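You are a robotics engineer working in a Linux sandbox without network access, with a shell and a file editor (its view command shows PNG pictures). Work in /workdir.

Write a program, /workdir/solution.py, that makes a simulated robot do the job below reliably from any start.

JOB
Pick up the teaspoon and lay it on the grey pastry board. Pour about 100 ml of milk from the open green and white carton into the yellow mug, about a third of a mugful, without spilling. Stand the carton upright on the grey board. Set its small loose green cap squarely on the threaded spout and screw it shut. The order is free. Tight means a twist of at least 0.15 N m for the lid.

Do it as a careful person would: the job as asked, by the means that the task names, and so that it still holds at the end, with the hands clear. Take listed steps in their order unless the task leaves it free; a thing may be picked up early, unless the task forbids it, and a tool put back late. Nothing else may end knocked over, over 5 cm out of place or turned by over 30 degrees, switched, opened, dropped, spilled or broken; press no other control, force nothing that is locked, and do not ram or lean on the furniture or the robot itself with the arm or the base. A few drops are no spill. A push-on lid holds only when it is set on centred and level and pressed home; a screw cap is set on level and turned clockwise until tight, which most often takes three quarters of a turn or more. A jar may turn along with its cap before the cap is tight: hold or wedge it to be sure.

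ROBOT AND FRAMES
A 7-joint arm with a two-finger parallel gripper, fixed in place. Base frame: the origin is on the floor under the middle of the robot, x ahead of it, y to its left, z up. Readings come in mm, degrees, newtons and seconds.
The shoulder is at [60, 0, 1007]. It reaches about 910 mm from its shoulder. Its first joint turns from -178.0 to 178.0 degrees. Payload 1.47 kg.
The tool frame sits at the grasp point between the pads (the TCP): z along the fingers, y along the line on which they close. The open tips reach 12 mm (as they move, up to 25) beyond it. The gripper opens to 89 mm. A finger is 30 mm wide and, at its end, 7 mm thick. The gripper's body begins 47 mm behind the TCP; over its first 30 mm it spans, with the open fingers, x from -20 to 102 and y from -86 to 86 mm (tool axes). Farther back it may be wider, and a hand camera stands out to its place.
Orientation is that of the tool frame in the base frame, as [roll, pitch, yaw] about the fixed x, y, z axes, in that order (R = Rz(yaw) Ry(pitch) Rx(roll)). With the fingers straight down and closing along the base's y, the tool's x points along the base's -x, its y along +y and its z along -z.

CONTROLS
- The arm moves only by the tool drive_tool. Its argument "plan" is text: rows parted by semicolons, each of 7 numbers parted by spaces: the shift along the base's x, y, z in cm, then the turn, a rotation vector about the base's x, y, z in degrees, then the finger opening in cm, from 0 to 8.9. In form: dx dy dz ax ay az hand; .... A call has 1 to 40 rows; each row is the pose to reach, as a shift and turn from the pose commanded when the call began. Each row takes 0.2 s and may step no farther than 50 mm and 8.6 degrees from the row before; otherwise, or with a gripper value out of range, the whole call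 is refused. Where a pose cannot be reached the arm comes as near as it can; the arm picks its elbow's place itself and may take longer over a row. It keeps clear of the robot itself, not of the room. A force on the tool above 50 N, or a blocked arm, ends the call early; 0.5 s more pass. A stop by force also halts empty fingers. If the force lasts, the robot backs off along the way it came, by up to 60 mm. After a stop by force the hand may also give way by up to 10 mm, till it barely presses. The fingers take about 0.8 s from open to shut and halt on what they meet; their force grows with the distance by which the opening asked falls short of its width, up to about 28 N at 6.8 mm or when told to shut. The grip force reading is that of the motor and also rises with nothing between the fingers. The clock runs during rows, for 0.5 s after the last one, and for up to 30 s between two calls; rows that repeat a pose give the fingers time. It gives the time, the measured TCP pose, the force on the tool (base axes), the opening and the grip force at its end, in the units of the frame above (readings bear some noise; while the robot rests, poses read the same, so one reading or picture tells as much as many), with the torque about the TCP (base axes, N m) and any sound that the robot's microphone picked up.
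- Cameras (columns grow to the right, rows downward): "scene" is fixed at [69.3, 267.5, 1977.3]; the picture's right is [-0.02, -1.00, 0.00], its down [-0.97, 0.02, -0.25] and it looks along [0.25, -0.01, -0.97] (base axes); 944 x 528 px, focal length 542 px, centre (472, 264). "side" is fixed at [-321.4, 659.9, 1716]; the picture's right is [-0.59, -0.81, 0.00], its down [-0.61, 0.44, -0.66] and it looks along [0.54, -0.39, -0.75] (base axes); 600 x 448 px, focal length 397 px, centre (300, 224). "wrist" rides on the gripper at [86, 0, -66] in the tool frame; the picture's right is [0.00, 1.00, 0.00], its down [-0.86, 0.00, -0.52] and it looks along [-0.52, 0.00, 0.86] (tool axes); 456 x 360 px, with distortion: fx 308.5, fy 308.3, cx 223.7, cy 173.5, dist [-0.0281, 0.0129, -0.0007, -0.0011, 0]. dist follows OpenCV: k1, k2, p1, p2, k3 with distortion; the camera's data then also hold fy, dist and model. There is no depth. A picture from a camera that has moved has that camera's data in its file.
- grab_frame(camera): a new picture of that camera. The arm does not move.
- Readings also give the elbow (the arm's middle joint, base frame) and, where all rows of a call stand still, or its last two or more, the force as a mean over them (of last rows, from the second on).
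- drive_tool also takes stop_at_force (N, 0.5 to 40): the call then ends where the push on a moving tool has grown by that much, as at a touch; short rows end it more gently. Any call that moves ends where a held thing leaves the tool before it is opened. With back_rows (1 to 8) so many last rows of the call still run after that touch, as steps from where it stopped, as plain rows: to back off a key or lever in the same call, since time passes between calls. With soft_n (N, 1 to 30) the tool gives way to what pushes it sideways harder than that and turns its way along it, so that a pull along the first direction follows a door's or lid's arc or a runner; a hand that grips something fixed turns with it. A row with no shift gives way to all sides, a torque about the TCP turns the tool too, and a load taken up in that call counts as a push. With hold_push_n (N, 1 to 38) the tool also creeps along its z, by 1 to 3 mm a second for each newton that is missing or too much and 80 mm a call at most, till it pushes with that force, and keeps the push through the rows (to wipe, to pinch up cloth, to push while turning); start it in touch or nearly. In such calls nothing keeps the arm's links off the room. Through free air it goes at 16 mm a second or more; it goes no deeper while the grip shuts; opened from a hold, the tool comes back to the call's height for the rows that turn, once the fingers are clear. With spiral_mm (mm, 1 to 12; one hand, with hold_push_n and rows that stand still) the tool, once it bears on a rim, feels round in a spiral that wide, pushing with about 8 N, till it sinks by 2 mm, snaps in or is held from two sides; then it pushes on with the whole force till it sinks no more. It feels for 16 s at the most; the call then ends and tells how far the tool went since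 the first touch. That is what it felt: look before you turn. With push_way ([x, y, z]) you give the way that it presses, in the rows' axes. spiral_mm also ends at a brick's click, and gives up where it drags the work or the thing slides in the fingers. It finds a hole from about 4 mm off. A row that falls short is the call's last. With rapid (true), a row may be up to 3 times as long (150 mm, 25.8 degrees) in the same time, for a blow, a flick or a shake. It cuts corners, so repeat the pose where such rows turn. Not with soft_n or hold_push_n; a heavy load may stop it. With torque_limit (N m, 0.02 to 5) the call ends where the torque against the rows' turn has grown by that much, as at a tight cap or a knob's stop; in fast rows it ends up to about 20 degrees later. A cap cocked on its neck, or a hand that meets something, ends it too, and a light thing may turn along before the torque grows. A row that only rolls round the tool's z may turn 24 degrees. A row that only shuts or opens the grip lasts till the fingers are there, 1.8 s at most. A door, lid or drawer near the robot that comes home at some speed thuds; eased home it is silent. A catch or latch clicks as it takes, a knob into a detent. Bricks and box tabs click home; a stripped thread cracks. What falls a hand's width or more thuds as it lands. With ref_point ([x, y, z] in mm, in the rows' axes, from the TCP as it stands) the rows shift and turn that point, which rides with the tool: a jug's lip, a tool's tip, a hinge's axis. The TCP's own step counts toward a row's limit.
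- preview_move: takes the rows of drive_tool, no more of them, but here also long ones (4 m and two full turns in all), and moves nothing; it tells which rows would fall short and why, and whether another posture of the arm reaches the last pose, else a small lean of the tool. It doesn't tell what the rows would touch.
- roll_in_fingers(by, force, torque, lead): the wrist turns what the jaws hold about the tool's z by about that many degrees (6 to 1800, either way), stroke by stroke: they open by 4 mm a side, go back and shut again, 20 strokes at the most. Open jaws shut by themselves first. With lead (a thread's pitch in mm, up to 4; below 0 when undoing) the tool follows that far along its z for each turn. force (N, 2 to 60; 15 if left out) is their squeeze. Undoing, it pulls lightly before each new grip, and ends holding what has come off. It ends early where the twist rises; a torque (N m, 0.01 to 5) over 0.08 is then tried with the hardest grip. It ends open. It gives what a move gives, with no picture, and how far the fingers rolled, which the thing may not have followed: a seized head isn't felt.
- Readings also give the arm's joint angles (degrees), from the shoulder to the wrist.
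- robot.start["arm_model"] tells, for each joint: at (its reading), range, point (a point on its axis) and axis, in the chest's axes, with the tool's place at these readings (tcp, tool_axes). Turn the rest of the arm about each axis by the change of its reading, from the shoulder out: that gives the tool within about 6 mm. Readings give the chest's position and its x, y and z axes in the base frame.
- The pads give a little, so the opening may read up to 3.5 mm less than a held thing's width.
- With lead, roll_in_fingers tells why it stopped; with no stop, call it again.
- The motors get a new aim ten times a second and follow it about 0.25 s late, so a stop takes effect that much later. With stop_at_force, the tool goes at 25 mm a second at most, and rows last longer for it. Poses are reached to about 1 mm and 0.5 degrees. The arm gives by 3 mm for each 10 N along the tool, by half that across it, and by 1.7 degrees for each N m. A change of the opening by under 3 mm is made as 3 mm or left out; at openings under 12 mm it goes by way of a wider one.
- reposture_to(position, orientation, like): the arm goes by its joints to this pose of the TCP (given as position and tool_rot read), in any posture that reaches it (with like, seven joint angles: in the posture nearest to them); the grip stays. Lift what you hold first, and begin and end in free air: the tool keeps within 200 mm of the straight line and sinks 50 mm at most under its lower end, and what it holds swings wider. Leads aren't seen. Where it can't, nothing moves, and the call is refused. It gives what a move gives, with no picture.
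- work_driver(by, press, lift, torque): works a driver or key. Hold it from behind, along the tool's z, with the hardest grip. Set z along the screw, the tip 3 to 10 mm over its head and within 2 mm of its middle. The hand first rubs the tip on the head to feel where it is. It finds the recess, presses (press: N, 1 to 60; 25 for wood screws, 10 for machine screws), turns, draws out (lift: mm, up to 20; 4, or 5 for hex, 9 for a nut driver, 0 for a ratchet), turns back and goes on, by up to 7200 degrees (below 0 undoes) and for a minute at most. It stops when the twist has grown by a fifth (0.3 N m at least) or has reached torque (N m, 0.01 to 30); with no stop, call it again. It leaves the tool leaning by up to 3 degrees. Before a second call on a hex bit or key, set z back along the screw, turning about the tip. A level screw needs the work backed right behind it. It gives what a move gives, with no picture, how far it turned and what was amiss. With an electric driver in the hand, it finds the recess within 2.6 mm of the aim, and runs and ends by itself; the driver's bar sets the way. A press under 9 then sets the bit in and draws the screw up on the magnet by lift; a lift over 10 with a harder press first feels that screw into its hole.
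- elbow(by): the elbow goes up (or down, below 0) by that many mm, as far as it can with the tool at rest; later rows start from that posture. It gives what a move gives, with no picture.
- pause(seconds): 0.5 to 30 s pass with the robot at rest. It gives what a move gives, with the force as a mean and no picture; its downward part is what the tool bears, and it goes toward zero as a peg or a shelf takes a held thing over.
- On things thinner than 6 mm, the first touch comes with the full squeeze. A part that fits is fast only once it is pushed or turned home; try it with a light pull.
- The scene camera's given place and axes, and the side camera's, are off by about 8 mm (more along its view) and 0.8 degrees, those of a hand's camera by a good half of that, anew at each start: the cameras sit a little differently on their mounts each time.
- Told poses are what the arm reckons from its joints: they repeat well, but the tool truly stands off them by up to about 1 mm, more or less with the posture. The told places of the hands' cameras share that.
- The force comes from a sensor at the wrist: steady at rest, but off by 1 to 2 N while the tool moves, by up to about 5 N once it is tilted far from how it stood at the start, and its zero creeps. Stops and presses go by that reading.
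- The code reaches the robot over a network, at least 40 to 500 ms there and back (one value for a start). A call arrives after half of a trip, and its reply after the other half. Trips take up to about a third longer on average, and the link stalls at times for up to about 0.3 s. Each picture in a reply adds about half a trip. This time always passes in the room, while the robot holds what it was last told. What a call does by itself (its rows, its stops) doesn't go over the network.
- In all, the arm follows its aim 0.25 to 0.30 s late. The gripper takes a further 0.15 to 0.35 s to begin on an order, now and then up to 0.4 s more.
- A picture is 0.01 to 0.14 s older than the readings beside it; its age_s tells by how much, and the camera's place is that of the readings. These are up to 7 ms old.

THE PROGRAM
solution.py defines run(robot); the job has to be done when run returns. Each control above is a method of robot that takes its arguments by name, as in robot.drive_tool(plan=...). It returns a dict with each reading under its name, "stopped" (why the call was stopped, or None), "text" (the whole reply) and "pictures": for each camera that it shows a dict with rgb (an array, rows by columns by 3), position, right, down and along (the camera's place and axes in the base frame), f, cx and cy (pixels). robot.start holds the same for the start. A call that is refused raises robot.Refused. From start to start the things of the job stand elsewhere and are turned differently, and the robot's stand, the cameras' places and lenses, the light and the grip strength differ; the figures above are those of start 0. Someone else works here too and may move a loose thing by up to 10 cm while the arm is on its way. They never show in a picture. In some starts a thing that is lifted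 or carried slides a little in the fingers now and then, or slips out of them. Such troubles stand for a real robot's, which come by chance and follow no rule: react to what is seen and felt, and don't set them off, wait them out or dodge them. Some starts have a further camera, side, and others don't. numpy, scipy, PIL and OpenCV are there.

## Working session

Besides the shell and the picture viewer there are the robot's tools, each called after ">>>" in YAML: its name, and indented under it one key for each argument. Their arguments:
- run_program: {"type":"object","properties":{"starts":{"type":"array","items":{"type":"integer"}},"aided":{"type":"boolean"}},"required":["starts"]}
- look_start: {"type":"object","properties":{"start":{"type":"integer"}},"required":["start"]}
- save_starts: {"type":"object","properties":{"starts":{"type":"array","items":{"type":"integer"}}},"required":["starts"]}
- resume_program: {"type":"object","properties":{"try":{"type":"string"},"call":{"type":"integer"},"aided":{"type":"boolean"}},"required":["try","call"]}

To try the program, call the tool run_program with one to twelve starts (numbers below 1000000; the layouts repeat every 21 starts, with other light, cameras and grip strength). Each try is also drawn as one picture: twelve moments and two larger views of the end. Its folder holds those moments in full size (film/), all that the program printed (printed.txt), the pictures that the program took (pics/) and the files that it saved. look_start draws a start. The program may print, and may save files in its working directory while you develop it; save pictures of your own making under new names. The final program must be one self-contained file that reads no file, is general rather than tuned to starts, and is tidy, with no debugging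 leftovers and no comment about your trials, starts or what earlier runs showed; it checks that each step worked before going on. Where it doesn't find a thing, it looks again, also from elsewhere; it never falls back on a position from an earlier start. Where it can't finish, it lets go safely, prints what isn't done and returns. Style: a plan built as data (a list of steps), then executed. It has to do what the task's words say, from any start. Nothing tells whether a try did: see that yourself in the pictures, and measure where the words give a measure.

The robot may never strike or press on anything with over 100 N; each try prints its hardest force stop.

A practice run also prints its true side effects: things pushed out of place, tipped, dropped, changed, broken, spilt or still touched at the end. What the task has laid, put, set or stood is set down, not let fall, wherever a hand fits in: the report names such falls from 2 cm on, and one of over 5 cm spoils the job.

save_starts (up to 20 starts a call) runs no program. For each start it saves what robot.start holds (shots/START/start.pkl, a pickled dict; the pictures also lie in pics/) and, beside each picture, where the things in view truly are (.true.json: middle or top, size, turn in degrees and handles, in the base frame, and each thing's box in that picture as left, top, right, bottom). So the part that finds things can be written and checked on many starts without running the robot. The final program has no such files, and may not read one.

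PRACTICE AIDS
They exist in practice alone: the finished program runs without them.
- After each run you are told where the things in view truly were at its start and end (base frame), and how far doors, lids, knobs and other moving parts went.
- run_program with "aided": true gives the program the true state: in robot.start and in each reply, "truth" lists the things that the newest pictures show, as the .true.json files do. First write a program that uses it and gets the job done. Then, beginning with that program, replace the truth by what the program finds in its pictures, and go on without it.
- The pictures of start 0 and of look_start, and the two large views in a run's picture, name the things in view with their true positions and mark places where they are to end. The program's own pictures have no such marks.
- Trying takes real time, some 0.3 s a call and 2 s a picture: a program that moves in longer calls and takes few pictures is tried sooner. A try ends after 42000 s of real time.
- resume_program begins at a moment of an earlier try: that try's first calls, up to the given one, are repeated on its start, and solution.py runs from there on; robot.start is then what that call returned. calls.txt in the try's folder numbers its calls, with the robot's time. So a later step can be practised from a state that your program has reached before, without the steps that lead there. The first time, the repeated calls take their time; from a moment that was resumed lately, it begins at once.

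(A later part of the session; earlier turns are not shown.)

```bash
cd /workdir; ls; wc -l src/*
```

```text
cal0.py
dev.py
dump.py
e1.py
e2.py
e3.py
e4.py
e5.py
e6.py
e7.py
e8.py
explib.py
fix1.npy
fixes.pkl
kin.py
mk.sh
mont.py
per.py
pics
runs
shots
solution.py
src
start0
t_board.py
t_cal.py
t_find.py
t_misc.py
t_spoon.py
truthlib.py
v
   84 src/a_head.py
  184 src/b_view.py
  200 src/c_find.py
  122 src/d_arm.py
  666 src/e_job.py
 1256 total
```

```bash
cd /workdir; cat src/a_head.py src/b_view.py
```

```text
"""Lay the teaspoon on the board, pour 100 ml of milk, stand the carton on the board and cap it.

Lengths are in mm, angles in degrees and forces in newtons, all in the robot's base frame.
"""
import warnings

import cv2
import numpy as np
from scipy.optimize import least_squares, minimize
from scipy.spatial.transform import Rotation

# The furniture and the things.
WORKTOP = 845.0
BOARD_LENGTH, BOARD_WIDTH, BOARD_THICKNESS = 500.0, 250.0, 7.0
BOARD_TOP = WORKTOP + BOARD_THICKNESS
CARTON_HALF, CARTON_ROOF, CARTON_HEIGHT = 34.5, 220.0, 233.0
FLANGE_RADIUS, FLANGE_HEIGHT, SPOUT_RADIUS = 16.0, 222.0, 10.0
MUG_RADIUS, MUG_BORE, MUG_RIM, MUG_FLOOR = 39.0, 35.0, WORKTOP + 84.0, WORKTOP + 5.0
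CAP_RADIUS, CAP_HEIGHT = 13.5, 11.0
SPOON_HALF = 70.0

# The hand.
WRIST_LENGTH, WRIST_OFFSET, ARM_SPAN = 247.0, 76.0, 620.0
CAMERA_PLACE, CAMERA_SIGHT = np.array([86.0, 0.0, -66.0]), np.array([-0.5165, 0.0, 0.8563])
CAMERA_LEAN = 31.0              # leaning so far, the hand's camera looks straight down
TIP_REACH = 24.5                # the nearly shut fingertips beyond the tool's point
OPEN, SHUT = 89.0, 0.0
CARTON_OPENING = 61.0           # squeezes enough to hold the carton, and does not crush it
SPOON_OPENING, CAP_OPENING = 24.0, 45.0
TOP_GRIP_HEIGHT = 197.0         # over the carton's foot
SIDE_GRIP_HEIGHT, SIDE_GRIP_SHORT = 105.0, 7.0
CLEAR_HEIGHT = WORKTOP + 305.0  # the fingers pass over the standing carton

# The job. Places are along and across the board, from its middle.
CARTON_PLACE, SPOON_PLACE = (150.0, -15.0), (-70.0, 10.0)
SIDE_GRIP_TURN = 20.0           # from the board's long direction
MILK_WANTED, MILK_LEAST = 100.0, 82.0
ML_PER_NEWTON, EMPTY_CARTON_WEIGHT = 99.0, 0.3
CAP_TORQUE, CAP_PRESS = 0.2, 25.0

UP = np.array([0.0, 0.0, 1.0])


class Failed(Exception):
    """A step could not be done."""


# ---------------------------------------------------------------- geometry

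def unit(vector):
    return np.asarray(vector, float) / np.linalg.norm(vector)


def heading(azimuth):
    """Level unit vectors for one azimuth or for an array of them."""
    angle = np.radians(azimuth)
    return np.stack([np.cos(angle), np.sin(angle), np.zeros_like(angle)], -1)


def azimuth_of(vector):
    return np.degrees(np.arctan2(vector[1], vector[0]))


def nearest_angle(angle, near, period):
    """The angle, changed by whole periods, that lies nearest to another."""
    return near + (angle - near + period / 2) % period - period / 2


def at_height(point, z):
    return np.array([point[0], point[1], z], float)


def level_distance(a, b):
    return np.hypot(a[0] - b[0], a[1] - b[1])


def turn(axis, degrees):
    return Rotation.from_rotvec(unit(axis) * np.radians(degrees)).as_matrix()


def hand_axes(azimuth, lean=0.0):
    """Tool axes with the camera toward the azimuth, the fingers leaning that way from straight down."""
    return np.c_[heading(azimuth), heading(azimuth - 90), -UP] @ turn([0, 1, 0], lean)


# ---------------------------------------------------------------- pictures

def ramp(value, low, high):
    return np.clip((value - low) / (high - low), 0, 1)


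class View:
    """A picture with its camera. The correction is a shift and a turn in the camera's own axes."""

    def __init__(self, picture, correction=np.zeros(6)):
        left, _, right = np.linalg.svd(np.c_[picture["right"], picture["down"], picture["along"]])
        told = left @ right
        self.axes = told @ Rotation.from_rotvec(np.radians(correction[3:])).as_matrix()
        self.place = np.array(picture["position"]) + told @ correction[:3]
        self.matrix = np.array([[picture["f"], 0, picture["cx"]],
                                [0, picture.get("fy", picture["f"]), picture["cy"]], [0, 0, 1.0]])
        self.distortion = np.array(picture.get("dist", np.zeros(5)), float)
        self.pixels = picture["rgb"]

    def colour(self):
        return cv2.GaussianBlur(self.pixels.astype(np.float32), (0, 0), 0.6)

    def shade(self):
        return np.log(self.colour().mean(2) + 12)

    def green(self):
        r, g, b = cv2.split(self.colour())
        return ramp((g - np.maximum(r, b)) / (g + 15), 0.1, 0.3)

    def yellow(self):
        r, _, b = cv2.split(self.colour())
        return ramp(r - b, 15, 150)

    def project(self, points):
        local = (np.asarray(points, float) - self.place) @ self.axes
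        x, y = np.moveaxis(np.clip(local[..., :2] / np.maximum(local[..., 2:], 1e-3), -2, 2), -1, 0)
        k1, k2, p1, p2, k3 = self.distortion
        r2 = x * x + y * y
        gain = 1 + r2 * (k1 + r2 * (k2 + r2 * k3))
        bent = np.stack([x * gain + 2 * p1 * x * y + p2 * (r2 + 2 * x * x),
                         y * gain + p1 * (r2 + 2 * y * y) + 2 * p2 * x * y], -1)
        return bent * np.diag(self.matrix)[:2] + self.matrix[:2, 2]

    def on_plane(self, pixels, point, normal=UP):
        """Where the rays through these pixels meet a plane."""
        ideal = cv2.undistortPoints(np.asarray(pixels, float).reshape(-1, 1, 2), self.matrix, self.distortion)
        rays = np.c_[ideal.reshape(-1, 2), np.ones(len(ideal))] @ self.axes.T
        return self.place + rays * ((point - self.place) @ normal / (rays @ normal))[:, None]

    def sample(self, image, points):
        """The image's values at a two-dimensional array of points, and which of them are in the picture."""
        u, v = np.moveaxis(self.project(points).astype(np.float32), -1, 0)
        seen = (u > 1) & (u < image.shape[1] - 2) & (v > 1) & (v < image.shape[0] - 2)
        return cv2.remap(image, u, v, cv2.INTER_LINEAR, borderMode=cv2.BORDER_REPLICATE), seen


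def grid(centre, half, step, azimuth=0.0):
    """A level square of points; columns run along the azimuth."""
    ticks = np.arange(-round(half / step), round(half / step) + 1) * step
    return centre + ticks[None, :, None] * heading(azimuth) + ticks[:, None, None] * heading(azimuth + 90)


def masked_mean(values, seen, mask):
    """The mean under a sliding mask, and the share of the mask that is in the picture."""
    kernel = (mask / mask.sum()).astype(np.float32)
    share, total = (cv2.filter2D(image.astype(np.float32), -1, kernel, borderType=cv2.BORDER_CONSTANT)
                    for image in (seen, values * seen))
    return total / np.maximum(share, 1e-3), share


def peak(scores, points):
    index = np.unravel_index(np.argmax(scores), scores.shape)
    return float(scores[index]), points[index]


def best_ring(view, image, centre, half, filled, empty):
    """Score and place of the spot where the image is high in one ring and low in another."""
    step = 1.5
    reach = max(filled[1], empty[1])
    points = grid(centre, half + reach, step)
    values, seen = view.sample(image, points)
    radius = np.linalg.norm(grid(np.zeros(3), reach, step), axis=2)
    high, high_share = masked_mean(values, seen, (radius >= filled[0]) & (radius <= filled[1]))
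    low, low_share = masked_mean(values, seen, (radius >= empty[0]) & (radius <= empty[1]))
    usable = (high_share > 0.6) & (low_share > 0.6) & (np.linalg.norm(points - centre, axis=2) <= half)
    return peak((high - low) * usable, points)


def edge_offsets(view, image, starts, outward, reach):
    """How far along each line the image falls most steeply, and whether that edge is a clear one."""
    offsets = np.arange(-reach, reach + 0.01, 0.125)
    values, seen = view.sample(image, starts[:, None] + outward[:, None] * offsets[None, :, None])
    smooth = cv2.GaussianBlur(values, (25, 1), 4)
    fall = smooth[:, :-8] - smooth[:, 8:]
    return offsets[4:-4][fall.argmax(1)], (fall.max(1) > 0.15) & seen.all(1)


def fit_outline(view, image, centre, rings):
    """Place a round thing, given as (radius, height over the centre) rings, so that the image falls
    along its outline. Returns its centre and the share of the outline that fits."""
    outward = heading(np.arange(0, 360, 4.0))
    margin = share = 0.0
    for reach in (5.0, 2.5):
        edges = np.array([centre + height * UP + radius * outward for radius, height in rings])
        edges = view.place + (edges - view.place) * (centre[2] - view.place[2]) / (edges[..., 2:] - view.place[2])
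        outline = edges[np.sum(edges * outward, 2).argmax(0), np.arange(len(outward))]
        offsets, clear = edge_offsets(view, image, outline + margin * outward, outward, reach)
        if clear.sum() < 10:
            return centre, 0.0
        fit = least_squares(lambda x: (offsets - outward[:, :2] @ x[:2] - x[2])[clear], np.zeros(3),
                            loss="cauchy", f_scale=reach / 8)
        centre, margin = centre + np.r_[fit.x[:2], 0], margin + fit.x[2]
        share = np.sum(np.abs(fit.fun) < 1.0) / len(outward)
    DEBUG.append((offsets,clear)); DEBUG.append(margin)
    return centre, share * (abs(margin) < 2.5)
DEBUG=[]


# ---------------------------------------------------------------- the hand camera's true mount

def worktop_matches(views, centre, reach):
    """Rows (view, other view, pixel, other pixel) for speckles of the worktop that two views share."""
    half, size = 260, 16
    points = grid(centre, half, 1.0)
    maps = []
    for view in views:
        shade, seen = view.sample(view.shade(), points)
        detail = cv2.GaussianBlur(shade, (0, 0), 0.8) - cv2.GaussianBlur(shade, (0, 0), 6)
        maps.append((detail * seen, cv2.erode(seen.astype(np.uint8), np.ones((2 * size + 1,) * 2))))
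    wide = size + reach
    spots = [(y, x) for y in range(wide, 2 * half - wide, 24) for x in range(wide, 2 * half - wide, 24)]
    rows = []
    for i, (first, first_seen) in enumerate(maps):
        for j, (second, second_seen) in enumerate(maps[:i]):
            for y, x in spots:
                patch = first[y - size:y + size + 1, x - size:x + size + 1]
                if not (first_seen[y, x] and second_seen[y, x]) or patch.std() < 0.04:
                    continue
                shift = distinct_match(second[y - wide:y + wide + 1, x - wide:x + wide + 1], patch)
                if shift is not None:
                    rows.append((i, j, *views[i].project(points[y, x]),
                                 *views[j].project(points[y, x] + np.r_[shift, 0])))
    return np.array(rows).reshape(-1, 6)


def distinct_match(window, patch):
    """The patch's shift from the middle of the window, if it matches at one place only."""
    scores = cv2.matchTemplate(window, patch, cv2.TM_CCOEFF_NORMED)
    _, top, _, (x, y) = cv2.minMaxLoc(scores)
    last = len(scores) - 1
    others = scores.copy()
    others[max(y - 4, 0):y + 5, max(x - 4, 0):x + 5] = 0
    if top < 0.7 or others.max() > 0.7 * top or not (0 < x < last and 0 < y < last):
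        return None
    fine = [0.5 * (a - b) / (a - 2 * top + b)
            for a, b in ((scores[y, x - 1], scores[y, x + 1]), (scores[y - 1, x], scores[y + 1, x]))]
    return np.array([x, y]) + fine - last / 2


def calibrate_hand_camera(pictures, centre):
    """The correction of the camera's mount that makes all pictures agree on the worktop's pattern."""
    correction = np.zeros(6)
    for reach in (26, 8):
        rows = worktop_matches([View(picture, correction) for picture in pictures], centre, reach)
        if len(rows) < 30:
            return None

        def mismatch(trial):
            gaps = np.zeros((len(rows), 3))
            for index, picture in enumerate(pictures):
                view = View(picture, trial)
                for side, sign in ((0, 1), (1, -1)):
                    own = rows[:, side] == index
                    if own.any():
                        gaps[own] += sign * view.on_plane(rows[own, 2 + 2 * side:4 + 2 * side], centre)
            return np.r_[gaps[:, :2].ravel(), trial[:3] / 8, trial[3:]]

        for loss, scale in (("soft_l1", 5.0), ("cauchy", 0.7)):
            fit = least_squares(mismatch, correction, loss=loss, f_scale=scale)
            correction = fit.x
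    DEBUG.append((len(rows),np.median(np.abs(fit.fun))))
    return correction if np.median(np.abs(fit.fun)) < 0.8 else None
```

```bash
cd /workdir; cat src/c_find.py
```

```text
# ---------------------------------------------------------------- finding the things

def find_board(view, centre, half, azimuths):
    """Score, middle and long direction of the smooth grey board within its border of dark worktop."""
    step = 5.0
    colour, shade = view.colour(), view.shade()
    tint = np.ptp(cv2.GaussianBlur(colour, (0, 0), 2), axis=2) / (colour.max(2) + 15)
    grain = cv2.GaussianBlur(np.abs(shade - cv2.GaussianBlur(shade, (0, 0), 3)), (0, 0), 2.5)
    broad = cv2.GaussianBlur(shade, (0, 0), 2.5)
    neutral = 1 - ramp(tint, 0.2, 0.35)
    smooth = neutral * (1 - ramp(grain, 0.03, 0.06)) * ramp(broad, 4.0, 4.3) * (1 - ramp(broad, 5.3, 5.45))
    speckled = neutral * ramp(grain, 0.04, 0.07) * (1 - ramp(broad, 4.6, 4.9))
    points = grid(at_height(centre, BOARD_TOP), half + 320, step)
    inner, seen = view.sample(smooth, points)
    outer, _ = view.sample(speckled, points)
    offsets = grid(np.zeros(3), 320, step)
    near = np.linalg.norm(points[..., :2] - centre[:2], axis=2) <= half
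    best = (-1.0, None, None)
    for azimuth in azimuths:
        beyond = np.maximum(np.abs(offsets @ heading(azimuth)) - BOARD_LENGTH / 2,
                            np.abs(offsets @ heading(azimuth + 90)) - BOARD_WIDTH / 2)
        inside, share = masked_mean(inner - outer, seen, beyond < -5)
        border, _ = masked_mean(outer - inner, seen, (beyond > 0) & (beyond < 25))
        score, place = peak((inside + border) * np.minimum(share / 0.8, 1) * near, points)
        if score > best[0]:
            best = (score, place, azimuth)
    return best


def find_carton(view, centre, half, floor):
    """The foot's middle and a side's direction, from the green roof and the white flange on it."""
    green = view.green()
    score, middle = best_ring(view, green, at_height(centre, floor + FLANGE_HEIGHT), half, (19, 30), (0, 13))
    if score < 0.7:
        return None
    middle, share = fit_outline(view, 1 - green, middle,
                                [(FLANGE_RADIUS, 0), (SPOUT_RADIUS, CARTON_HEIGHT - FLANGE_HEIGHT)])
    if share < 0.5:
        return None
    azimuths = np.arange(0, 360, 0.5)
    along = np.linspace(-27, 27, 28)[None, :, None] * heading(azimuths + 90)[:, None]
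    roof = at_height(middle, floor + CARTON_ROOF) + along
    contrast = sum(sign * view.sample(green, roof + (CARTON_HALF - sign * gap) * heading(azimuths)[:, None])[0]
                   for sign in (1, -1) for gap in (1.5, 3.0, 5.0))
    sides = cv2.GaussianBlur(np.tile(contrast.mean(1), 2)[None], (0, 0), 3)[0, 90:810].reshape(4, -1).sum(0)
    DEBUG.append((score,share))
    return at_height(middle, floor), azimuths[90 + sides.argmax()]


def find_capped_carton(view, centre, half, floor):
    """The foot's middle, from the thin ring of the flange that shows round the cap."""
    green = view.green()
    score, middle = best_ring(view, green, at_height(centre, floor + FLANGE_HEIGHT), half, (19, 31), (38, 48))
    if score < 0.6:
        return None
    middle, share = fit_outline(view, 1 - green, middle, [(FLANGE_RADIUS, 0)])
    DEBUG.append((score,share))
    return at_height(middle, floor) if share > 0.3 else None


def printed_side(views, foot, azimuth):
    """Of the carton's two side directions, the one whose faces have no green ear folded onto them."""
    ears = [0.0, 0.0]
    for view in views:
        for quarter in range(4):
            normal = heading(azimuth + 90 * quarter)
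            middle = foot + CARTON_HALF * normal + (CARTON_ROOF - 16) * UP
            slant = unit(view.place - middle) @ normal
            patch = middle + np.linspace(-6, 6, 5)[:, None, None] * UP \
                + np.linspace(-6, 6, 5)[None, :, None] * np.cross(UP, normal)
            green, seen = view.sample(view.green(), patch)
            if slant > 0.15 and seen.all():
                ears[quarter % 2] += slant ** 2 * (green.mean() - 0.5)
    return azimuth + 90 * (ears[0] > ears[1])


def spot_mug(view, centre, half):
    """Roughly the middle of the mug's rim, seen from above."""
    score, middle = best_ring(view, view.yellow(), at_height(centre, MUG_RIM), half, (35, 39), (42, 48))
    DEBUG.append(score)
    return middle if score > 0.42 else None


def find_mug(view, centre, half):
    """The middle of the mug's rim, seen from above."""
    middle = spot_mug(view, centre, half)
    if middle is None:
        return None
    middle, share = fit_outline(view, view.yellow(), middle, [(MUG_RADIUS, 0), (MUG_RADIUS - 1, MUG_FLOOR - MUG_RIM)])
    DEBUG.append((DEBUG[-3],share))
    return middle if share > 0.45 else None


def find_cap(view, centre, half, floor):
    """The middle of the loose cap's foot."""
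    green = view.green()
    score, middle = best_ring(view, green, at_height(centre, floor + CAP_HEIGHT - 3), half, (0, 12), (17, 25))
    if score < 0.65:
        return None
    middle, share = fit_outline(view, green, middle, [(CAP_RADIUS, 2), (CAP_RADIUS, 3 - CAP_HEIGHT)])
    DEBUG.append((score,share))
    return at_height(middle, floor) if share > 0.5 else None


def find_spoon(view, centre, half, z):
    """Middle and bowl direction of the spoon: a long bar, not yellow, unlike what lies on both sides."""
    step = 2
    colour = cv2.cvtColor(view.colour() / 255, cv2.COLOR_RGB2Lab) * np.float32([0.5, 1, 1])
    best = (0.0, None, None)
    for azimuth in np.arange(0, 180, 2.0):
        points = grid(at_height(centre, z), half + SPOON_HALF + 20, step, azimuth)
        values, seen = view.sample(colour, points)
        values = cv2.blur(values, (7, 1))
        steel = seen * (1 - ramp(values[..., 2], 38, 50))
        handle, bowl = (cv2.blur(ridge(values, gap // step) * steel, (5, width)) for gap, width in ((10, 3), (20, 7)))
        near = np.linalg.norm(points[..., :2] - centre[:2], axis=2) <= half
        for sign in (1, -1):
            parts = [np.roll(handle, -sign * along // step, 1) for along in range(-60, 25, 14)]
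            parts += [np.roll(bowl, -sign * along // step, 1) for along in (42, 56)]
            whole = np.exp(np.mean(np.log(np.array(parts) + 0.02), 0))
            score, place = peak((whole - 0.1 * np.roll(handle, sign * 82 // step, 1)) * near, points)
            if score > best[0]:
                best = (score, place, azimuth + 90 - 90 * sign)
    DEBUG.append(best)
    return best[1:] if best[0] > 0.66 else None


def ridge(colours, gap):
    """From 0 to 1, how far each colour differs from those so many rows above and below it."""
    sides = [np.linalg.norm(colours - np.roll(colours, shift, 0), axis=2) for shift in (gap, -gap)]
    return np.minimum(np.minimum(*sides) / 20, 1)


def milk_volume(view, mug):
    """Millilitres in the mug, from the dark line where the milk meets its far wall."""
    step = 0.25
    away = azimuth_of(mug - view.place) + np.arange(-50, 51, 2.0)
    heights = np.arange(MUG_FLOOR - 8, MUG_RIM - 15, step)
    shade, _ = view.sample(view.shade(), at_height(mug, 0) + heights[:, None, None] * UP + MUG_BORE * heading(away))
    shade = cv2.GaussianBlur(shade, (0, 0), 2)
    gap = int(6 / step)
    dip = np.median(np.minimum(shade[:-2 * gap], shade[2 * gap:]) - shade[gap:-gap], 1)
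    DEBUG.append((dip.max(),heights[gap + dip.argmax()]))
    if dip.max() < 0.08:
        return None
    return np.pi * MUG_BORE ** 2 * (heights[gap + dip.argmax()] - MUG_FLOOR) / 1000


def mug_shift(before, after, mug):
    """How far the mug moved between two pictures of a fixed camera; None where it is hidden."""
    step, reach = 2.0, 130
    middle = at_height(mug, MUG_RIM - 25)
    patch, seen = before.sample(before.yellow(), grid(middle, 60, step))
    if not seen.all() or patch.std() < 0.15:
        return None
    window, _ = after.sample(after.yellow(), grid(middle, 60 + reach, step))
    _, score, _, spot = cv2.minMaxLoc(cv2.matchTemplate(window, patch, cv2.TM_CCOEFF_NORMED))
    DEBUG.append(score)
    return np.linalg.norm(np.array(spot) * step - reach) if score > 0.6 else None


class Print:
    """The print on the held carton's near face, by which the hand camera sees the carton slide."""

    def __init__(self, view, position, axes):
        x, y = np.meshgrid(np.arange(22, 80, 0.5), np.arange(-22, 22.1, 0.5))
        self.face = np.dstack([x, y, np.full_like(x, SIDE_GRIP_SHORT - CARTON_HALF)])
        self.last = np.zeros(4)
        self.pattern, self.seen = self.ink(view, view.shade(), position, axes, self.last)

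    def ink(self, view, shade, position, axes, slide):
        points = self.face @ turn([0, 1, 0], slide[3]).T + slide[:3]
        values, seen = view.sample(shade, position + points @ axes.T)
        return cv2.GaussianBlur(values, (0, 0), 1.6) - cv2.GaussianBlur(values, (0, 0), 8), seen

    def slide(self, view, position, axes):
        """The carton's shift in the tool's axes and its turn about the closing line; None if it is not found."""
        shade = view.shade()

        def unlikeness(slide):
            pattern, seen = self.ink(view, shade, position, axes, slide)
            both = seen & self.seen
            a, b = pattern[both], self.pattern[both]
            return 1 - min(both.mean() / 0.5, 1) * (a @ b) / (np.linalg.norm(a) * np.linalg.norm(b) + 1e-6)

        guesses = [self.last]
        for good_enough in (0.03, 0.25):
            fits = [minimize(unlikeness, guess, method="Nelder-Mead", options={
                "initial_simplex": guess + np.vstack([np.zeros(4), np.eye(4)]), "xatol": 0.1, "fatol": 1e-3})
                for guess in guesses]
            best = min(fits, key=lambda fit: fit.fun)
            DEBUG.append(best.fun)
            if best.fun < good_enough:
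                self.last = best.x
                return best.x
            guesses = [best.x] + sorted((np.array([x, 0.0, z, angle]) for x in range(-12, 13, 3) for z in range(-12, 13, 3)
                                         for angle in range(-15, 16, 3)), key=unlikeness)[:5]
        return None
```

```bash
cd /workdir; cat src/d_arm.py
```

```text
# ---------------------------------------------------------------- the arm

def eased(count):
    return (1 - np.cos(np.linspace(0, np.pi, count + 1)[1:])) / 2


class Arm:
    """Moves in the base frame, each checked against the reading that it ends with."""

    def __init__(self, robot):
        self.robot = robot
        self.reading = robot.start
        self.opening = OPEN
        self.shoulder = np.add(robot.start["chest position"], robot.start["arm_model"]["point"][1])

    @property
    def position(self):
        return np.array(self.reading["position"], float)

    @property
    def axes(self):
        return Rotation.from_euler("xyz", self.reading["tool_rot"], degrees=True).as_matrix()

    @property
    def roll(self):
        """The last joint's angle; it grows as the hand, pointing down, turns clockwise."""
        return self.reading["joint angles"][6]

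    @property
    def width(self):
        return self.reading["gripper_width"]

    def outward(self, point):
        return azimuth_of(point - self.shoulder)

    def within_reach(self, position, axes):
        wrist = position - WRIST_LENGTH * axes[:, 2] - self.shoulder
        along = wrist @ axes[:, 2]
        return np.hypot(np.linalg.norm(wrist - along * axes[:, 2]) - WRIST_OFFSET, along) <= ARM_SPAN

    def pulled_in(self, position, axes):
        """The position, brought toward the shoulder as far as the arm needs to reach it."""
        inward = -heading(self.outward(position))
        trials = [position + distance * inward for distance in range(0, 300, 5)]
        return next((trial for trial in trials if self.within_reach(trial, axes)), position)

    def follow(self, poses, **options):
        """Drive through the poses, one a row. Returns why the arm stopped early, or None."""
        for first in range(0, len(poses), 40):
            position, axes = self.position, self.axes
            rows = [(*(place - position) / 10, *Rotation.from_matrix(turned @ axes.T).as_rotvec(degrees=True),
                     self.opening / 10) for place, turned in poses[first:first + 40]]
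            plan = "; ".join(" ".join(f"{number:.3f}" for number in row) for row in rows)
            self.reading = self.robot.drive_tool(plan=plan, **options)
            if self.reading["stopped"]:
                return self.reading["stopped"]
        return None

    def line(self, position, axes, step, spin):
        """Eased poses on a straight line; the hand turns the way round that its last joint allows."""
        start, start_axes = self.position, self.axes
        swing = nearest_angle(self.outward(position - WRIST_LENGTH * axes[:, 2])
                              - self.outward(start - WRIST_LENGTH * start_axes[:, 2]), 0, 360)
        yaw = nearest_angle(azimuth_of(axes[:, 1]) - azimuth_of(start_axes[:, 1]), self.roll + swing, 360)
        rest = Rotation.from_matrix((turn(UP, yaw) @ start_axes).T @ axes).as_rotvec()
        angle = abs(yaw) + np.degrees(np.linalg.norm(rest))
        count = int(np.pi / 2 * max(np.linalg.norm(position - start) / step, angle / spin)) + 1
        return [(start + share * (position - start),
                 turn(UP, share * yaw) @ start_axes @ Rotation.from_rotvec(share * rest).as_matrix())
                for share in eased(count)]

    def move(self, position, axes=None, step=45.0, spin=8.0, **options):
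        axes = self.axes if axes is None else axes
        stop = self.follow(self.line(position, axes, step, spin), **options)
        turn_left = np.degrees(Rotation.from_matrix(self.axes.T @ axes).magnitude())
        if np.linalg.norm(self.position - position) > 8 or turn_left > 4:
            raise Failed(f"the hand did not get where it was sent ({stop or 'out of reach'})")

    def rise(self, z):
        if self.position[2] < z:
            self.move(self.pulled_in(at_height(self.position, z), self.axes), step=35)

    def lower_to_touch(self, lowest, step, force):
        """Go straight down until something is felt. Returns whether it was."""
        start = self.position
        heights = np.linspace(start[2], lowest, max(int((start[2] - lowest) / step), 0) + 2)[1:]
        return self.follow([(at_height(start, z), self.axes) for z in heights], stop_at_force=force) is not None

    def hold_still(self, rows, **options):
        return self.follow([(self.position, self.axes)] * rows, **options)

    def grip(self, opening):
        self.opening = opening
        self.hold_still(2)

    def twist(self, degrees, spin, **options):
        """Turn clockwise about the vertical. Returns how far the hand went and whether the torque ended it."""
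        before = self.roll
        angles = np.linspace(0, degrees, int(np.ceil(abs(degrees) / spin)) + 1)[1:]
        stop = self.follow([(self.position, turn(-UP, angle) @ self.axes) for angle in angles], **options)
        return self.roll - before, "torque" in (stop or "")

    def weigh(self, seconds=1.0):
        """The downward load on the hand; only its changes mean anything."""
        self.reading = self.robot.pause(seconds=seconds)
        return -self.reading["mean force"][2]

    def unfold(self, position, axes):
        """Go to the pose by the joints, into the plain elbow-up posture."""
        outward = self.outward(position)
        roll = nearest_angle(outward - azimuth_of(axes[:, 1]) - 90, 0, 360)
        try:
            self.reading = self.robot.reposture_to(
                position=position.tolist(), like=[outward, 0, 0, 100, 0, 75, roll],
                orientation=Rotation.from_matrix(axes).as_euler("xyz", degrees=True).tolist())
        except self.robot.Refused:
            self.move(position, axes)

    def picture(self, camera="wrist"):
        return self.robot.grab_frame(camera=camera)["pictures"][camera]
```

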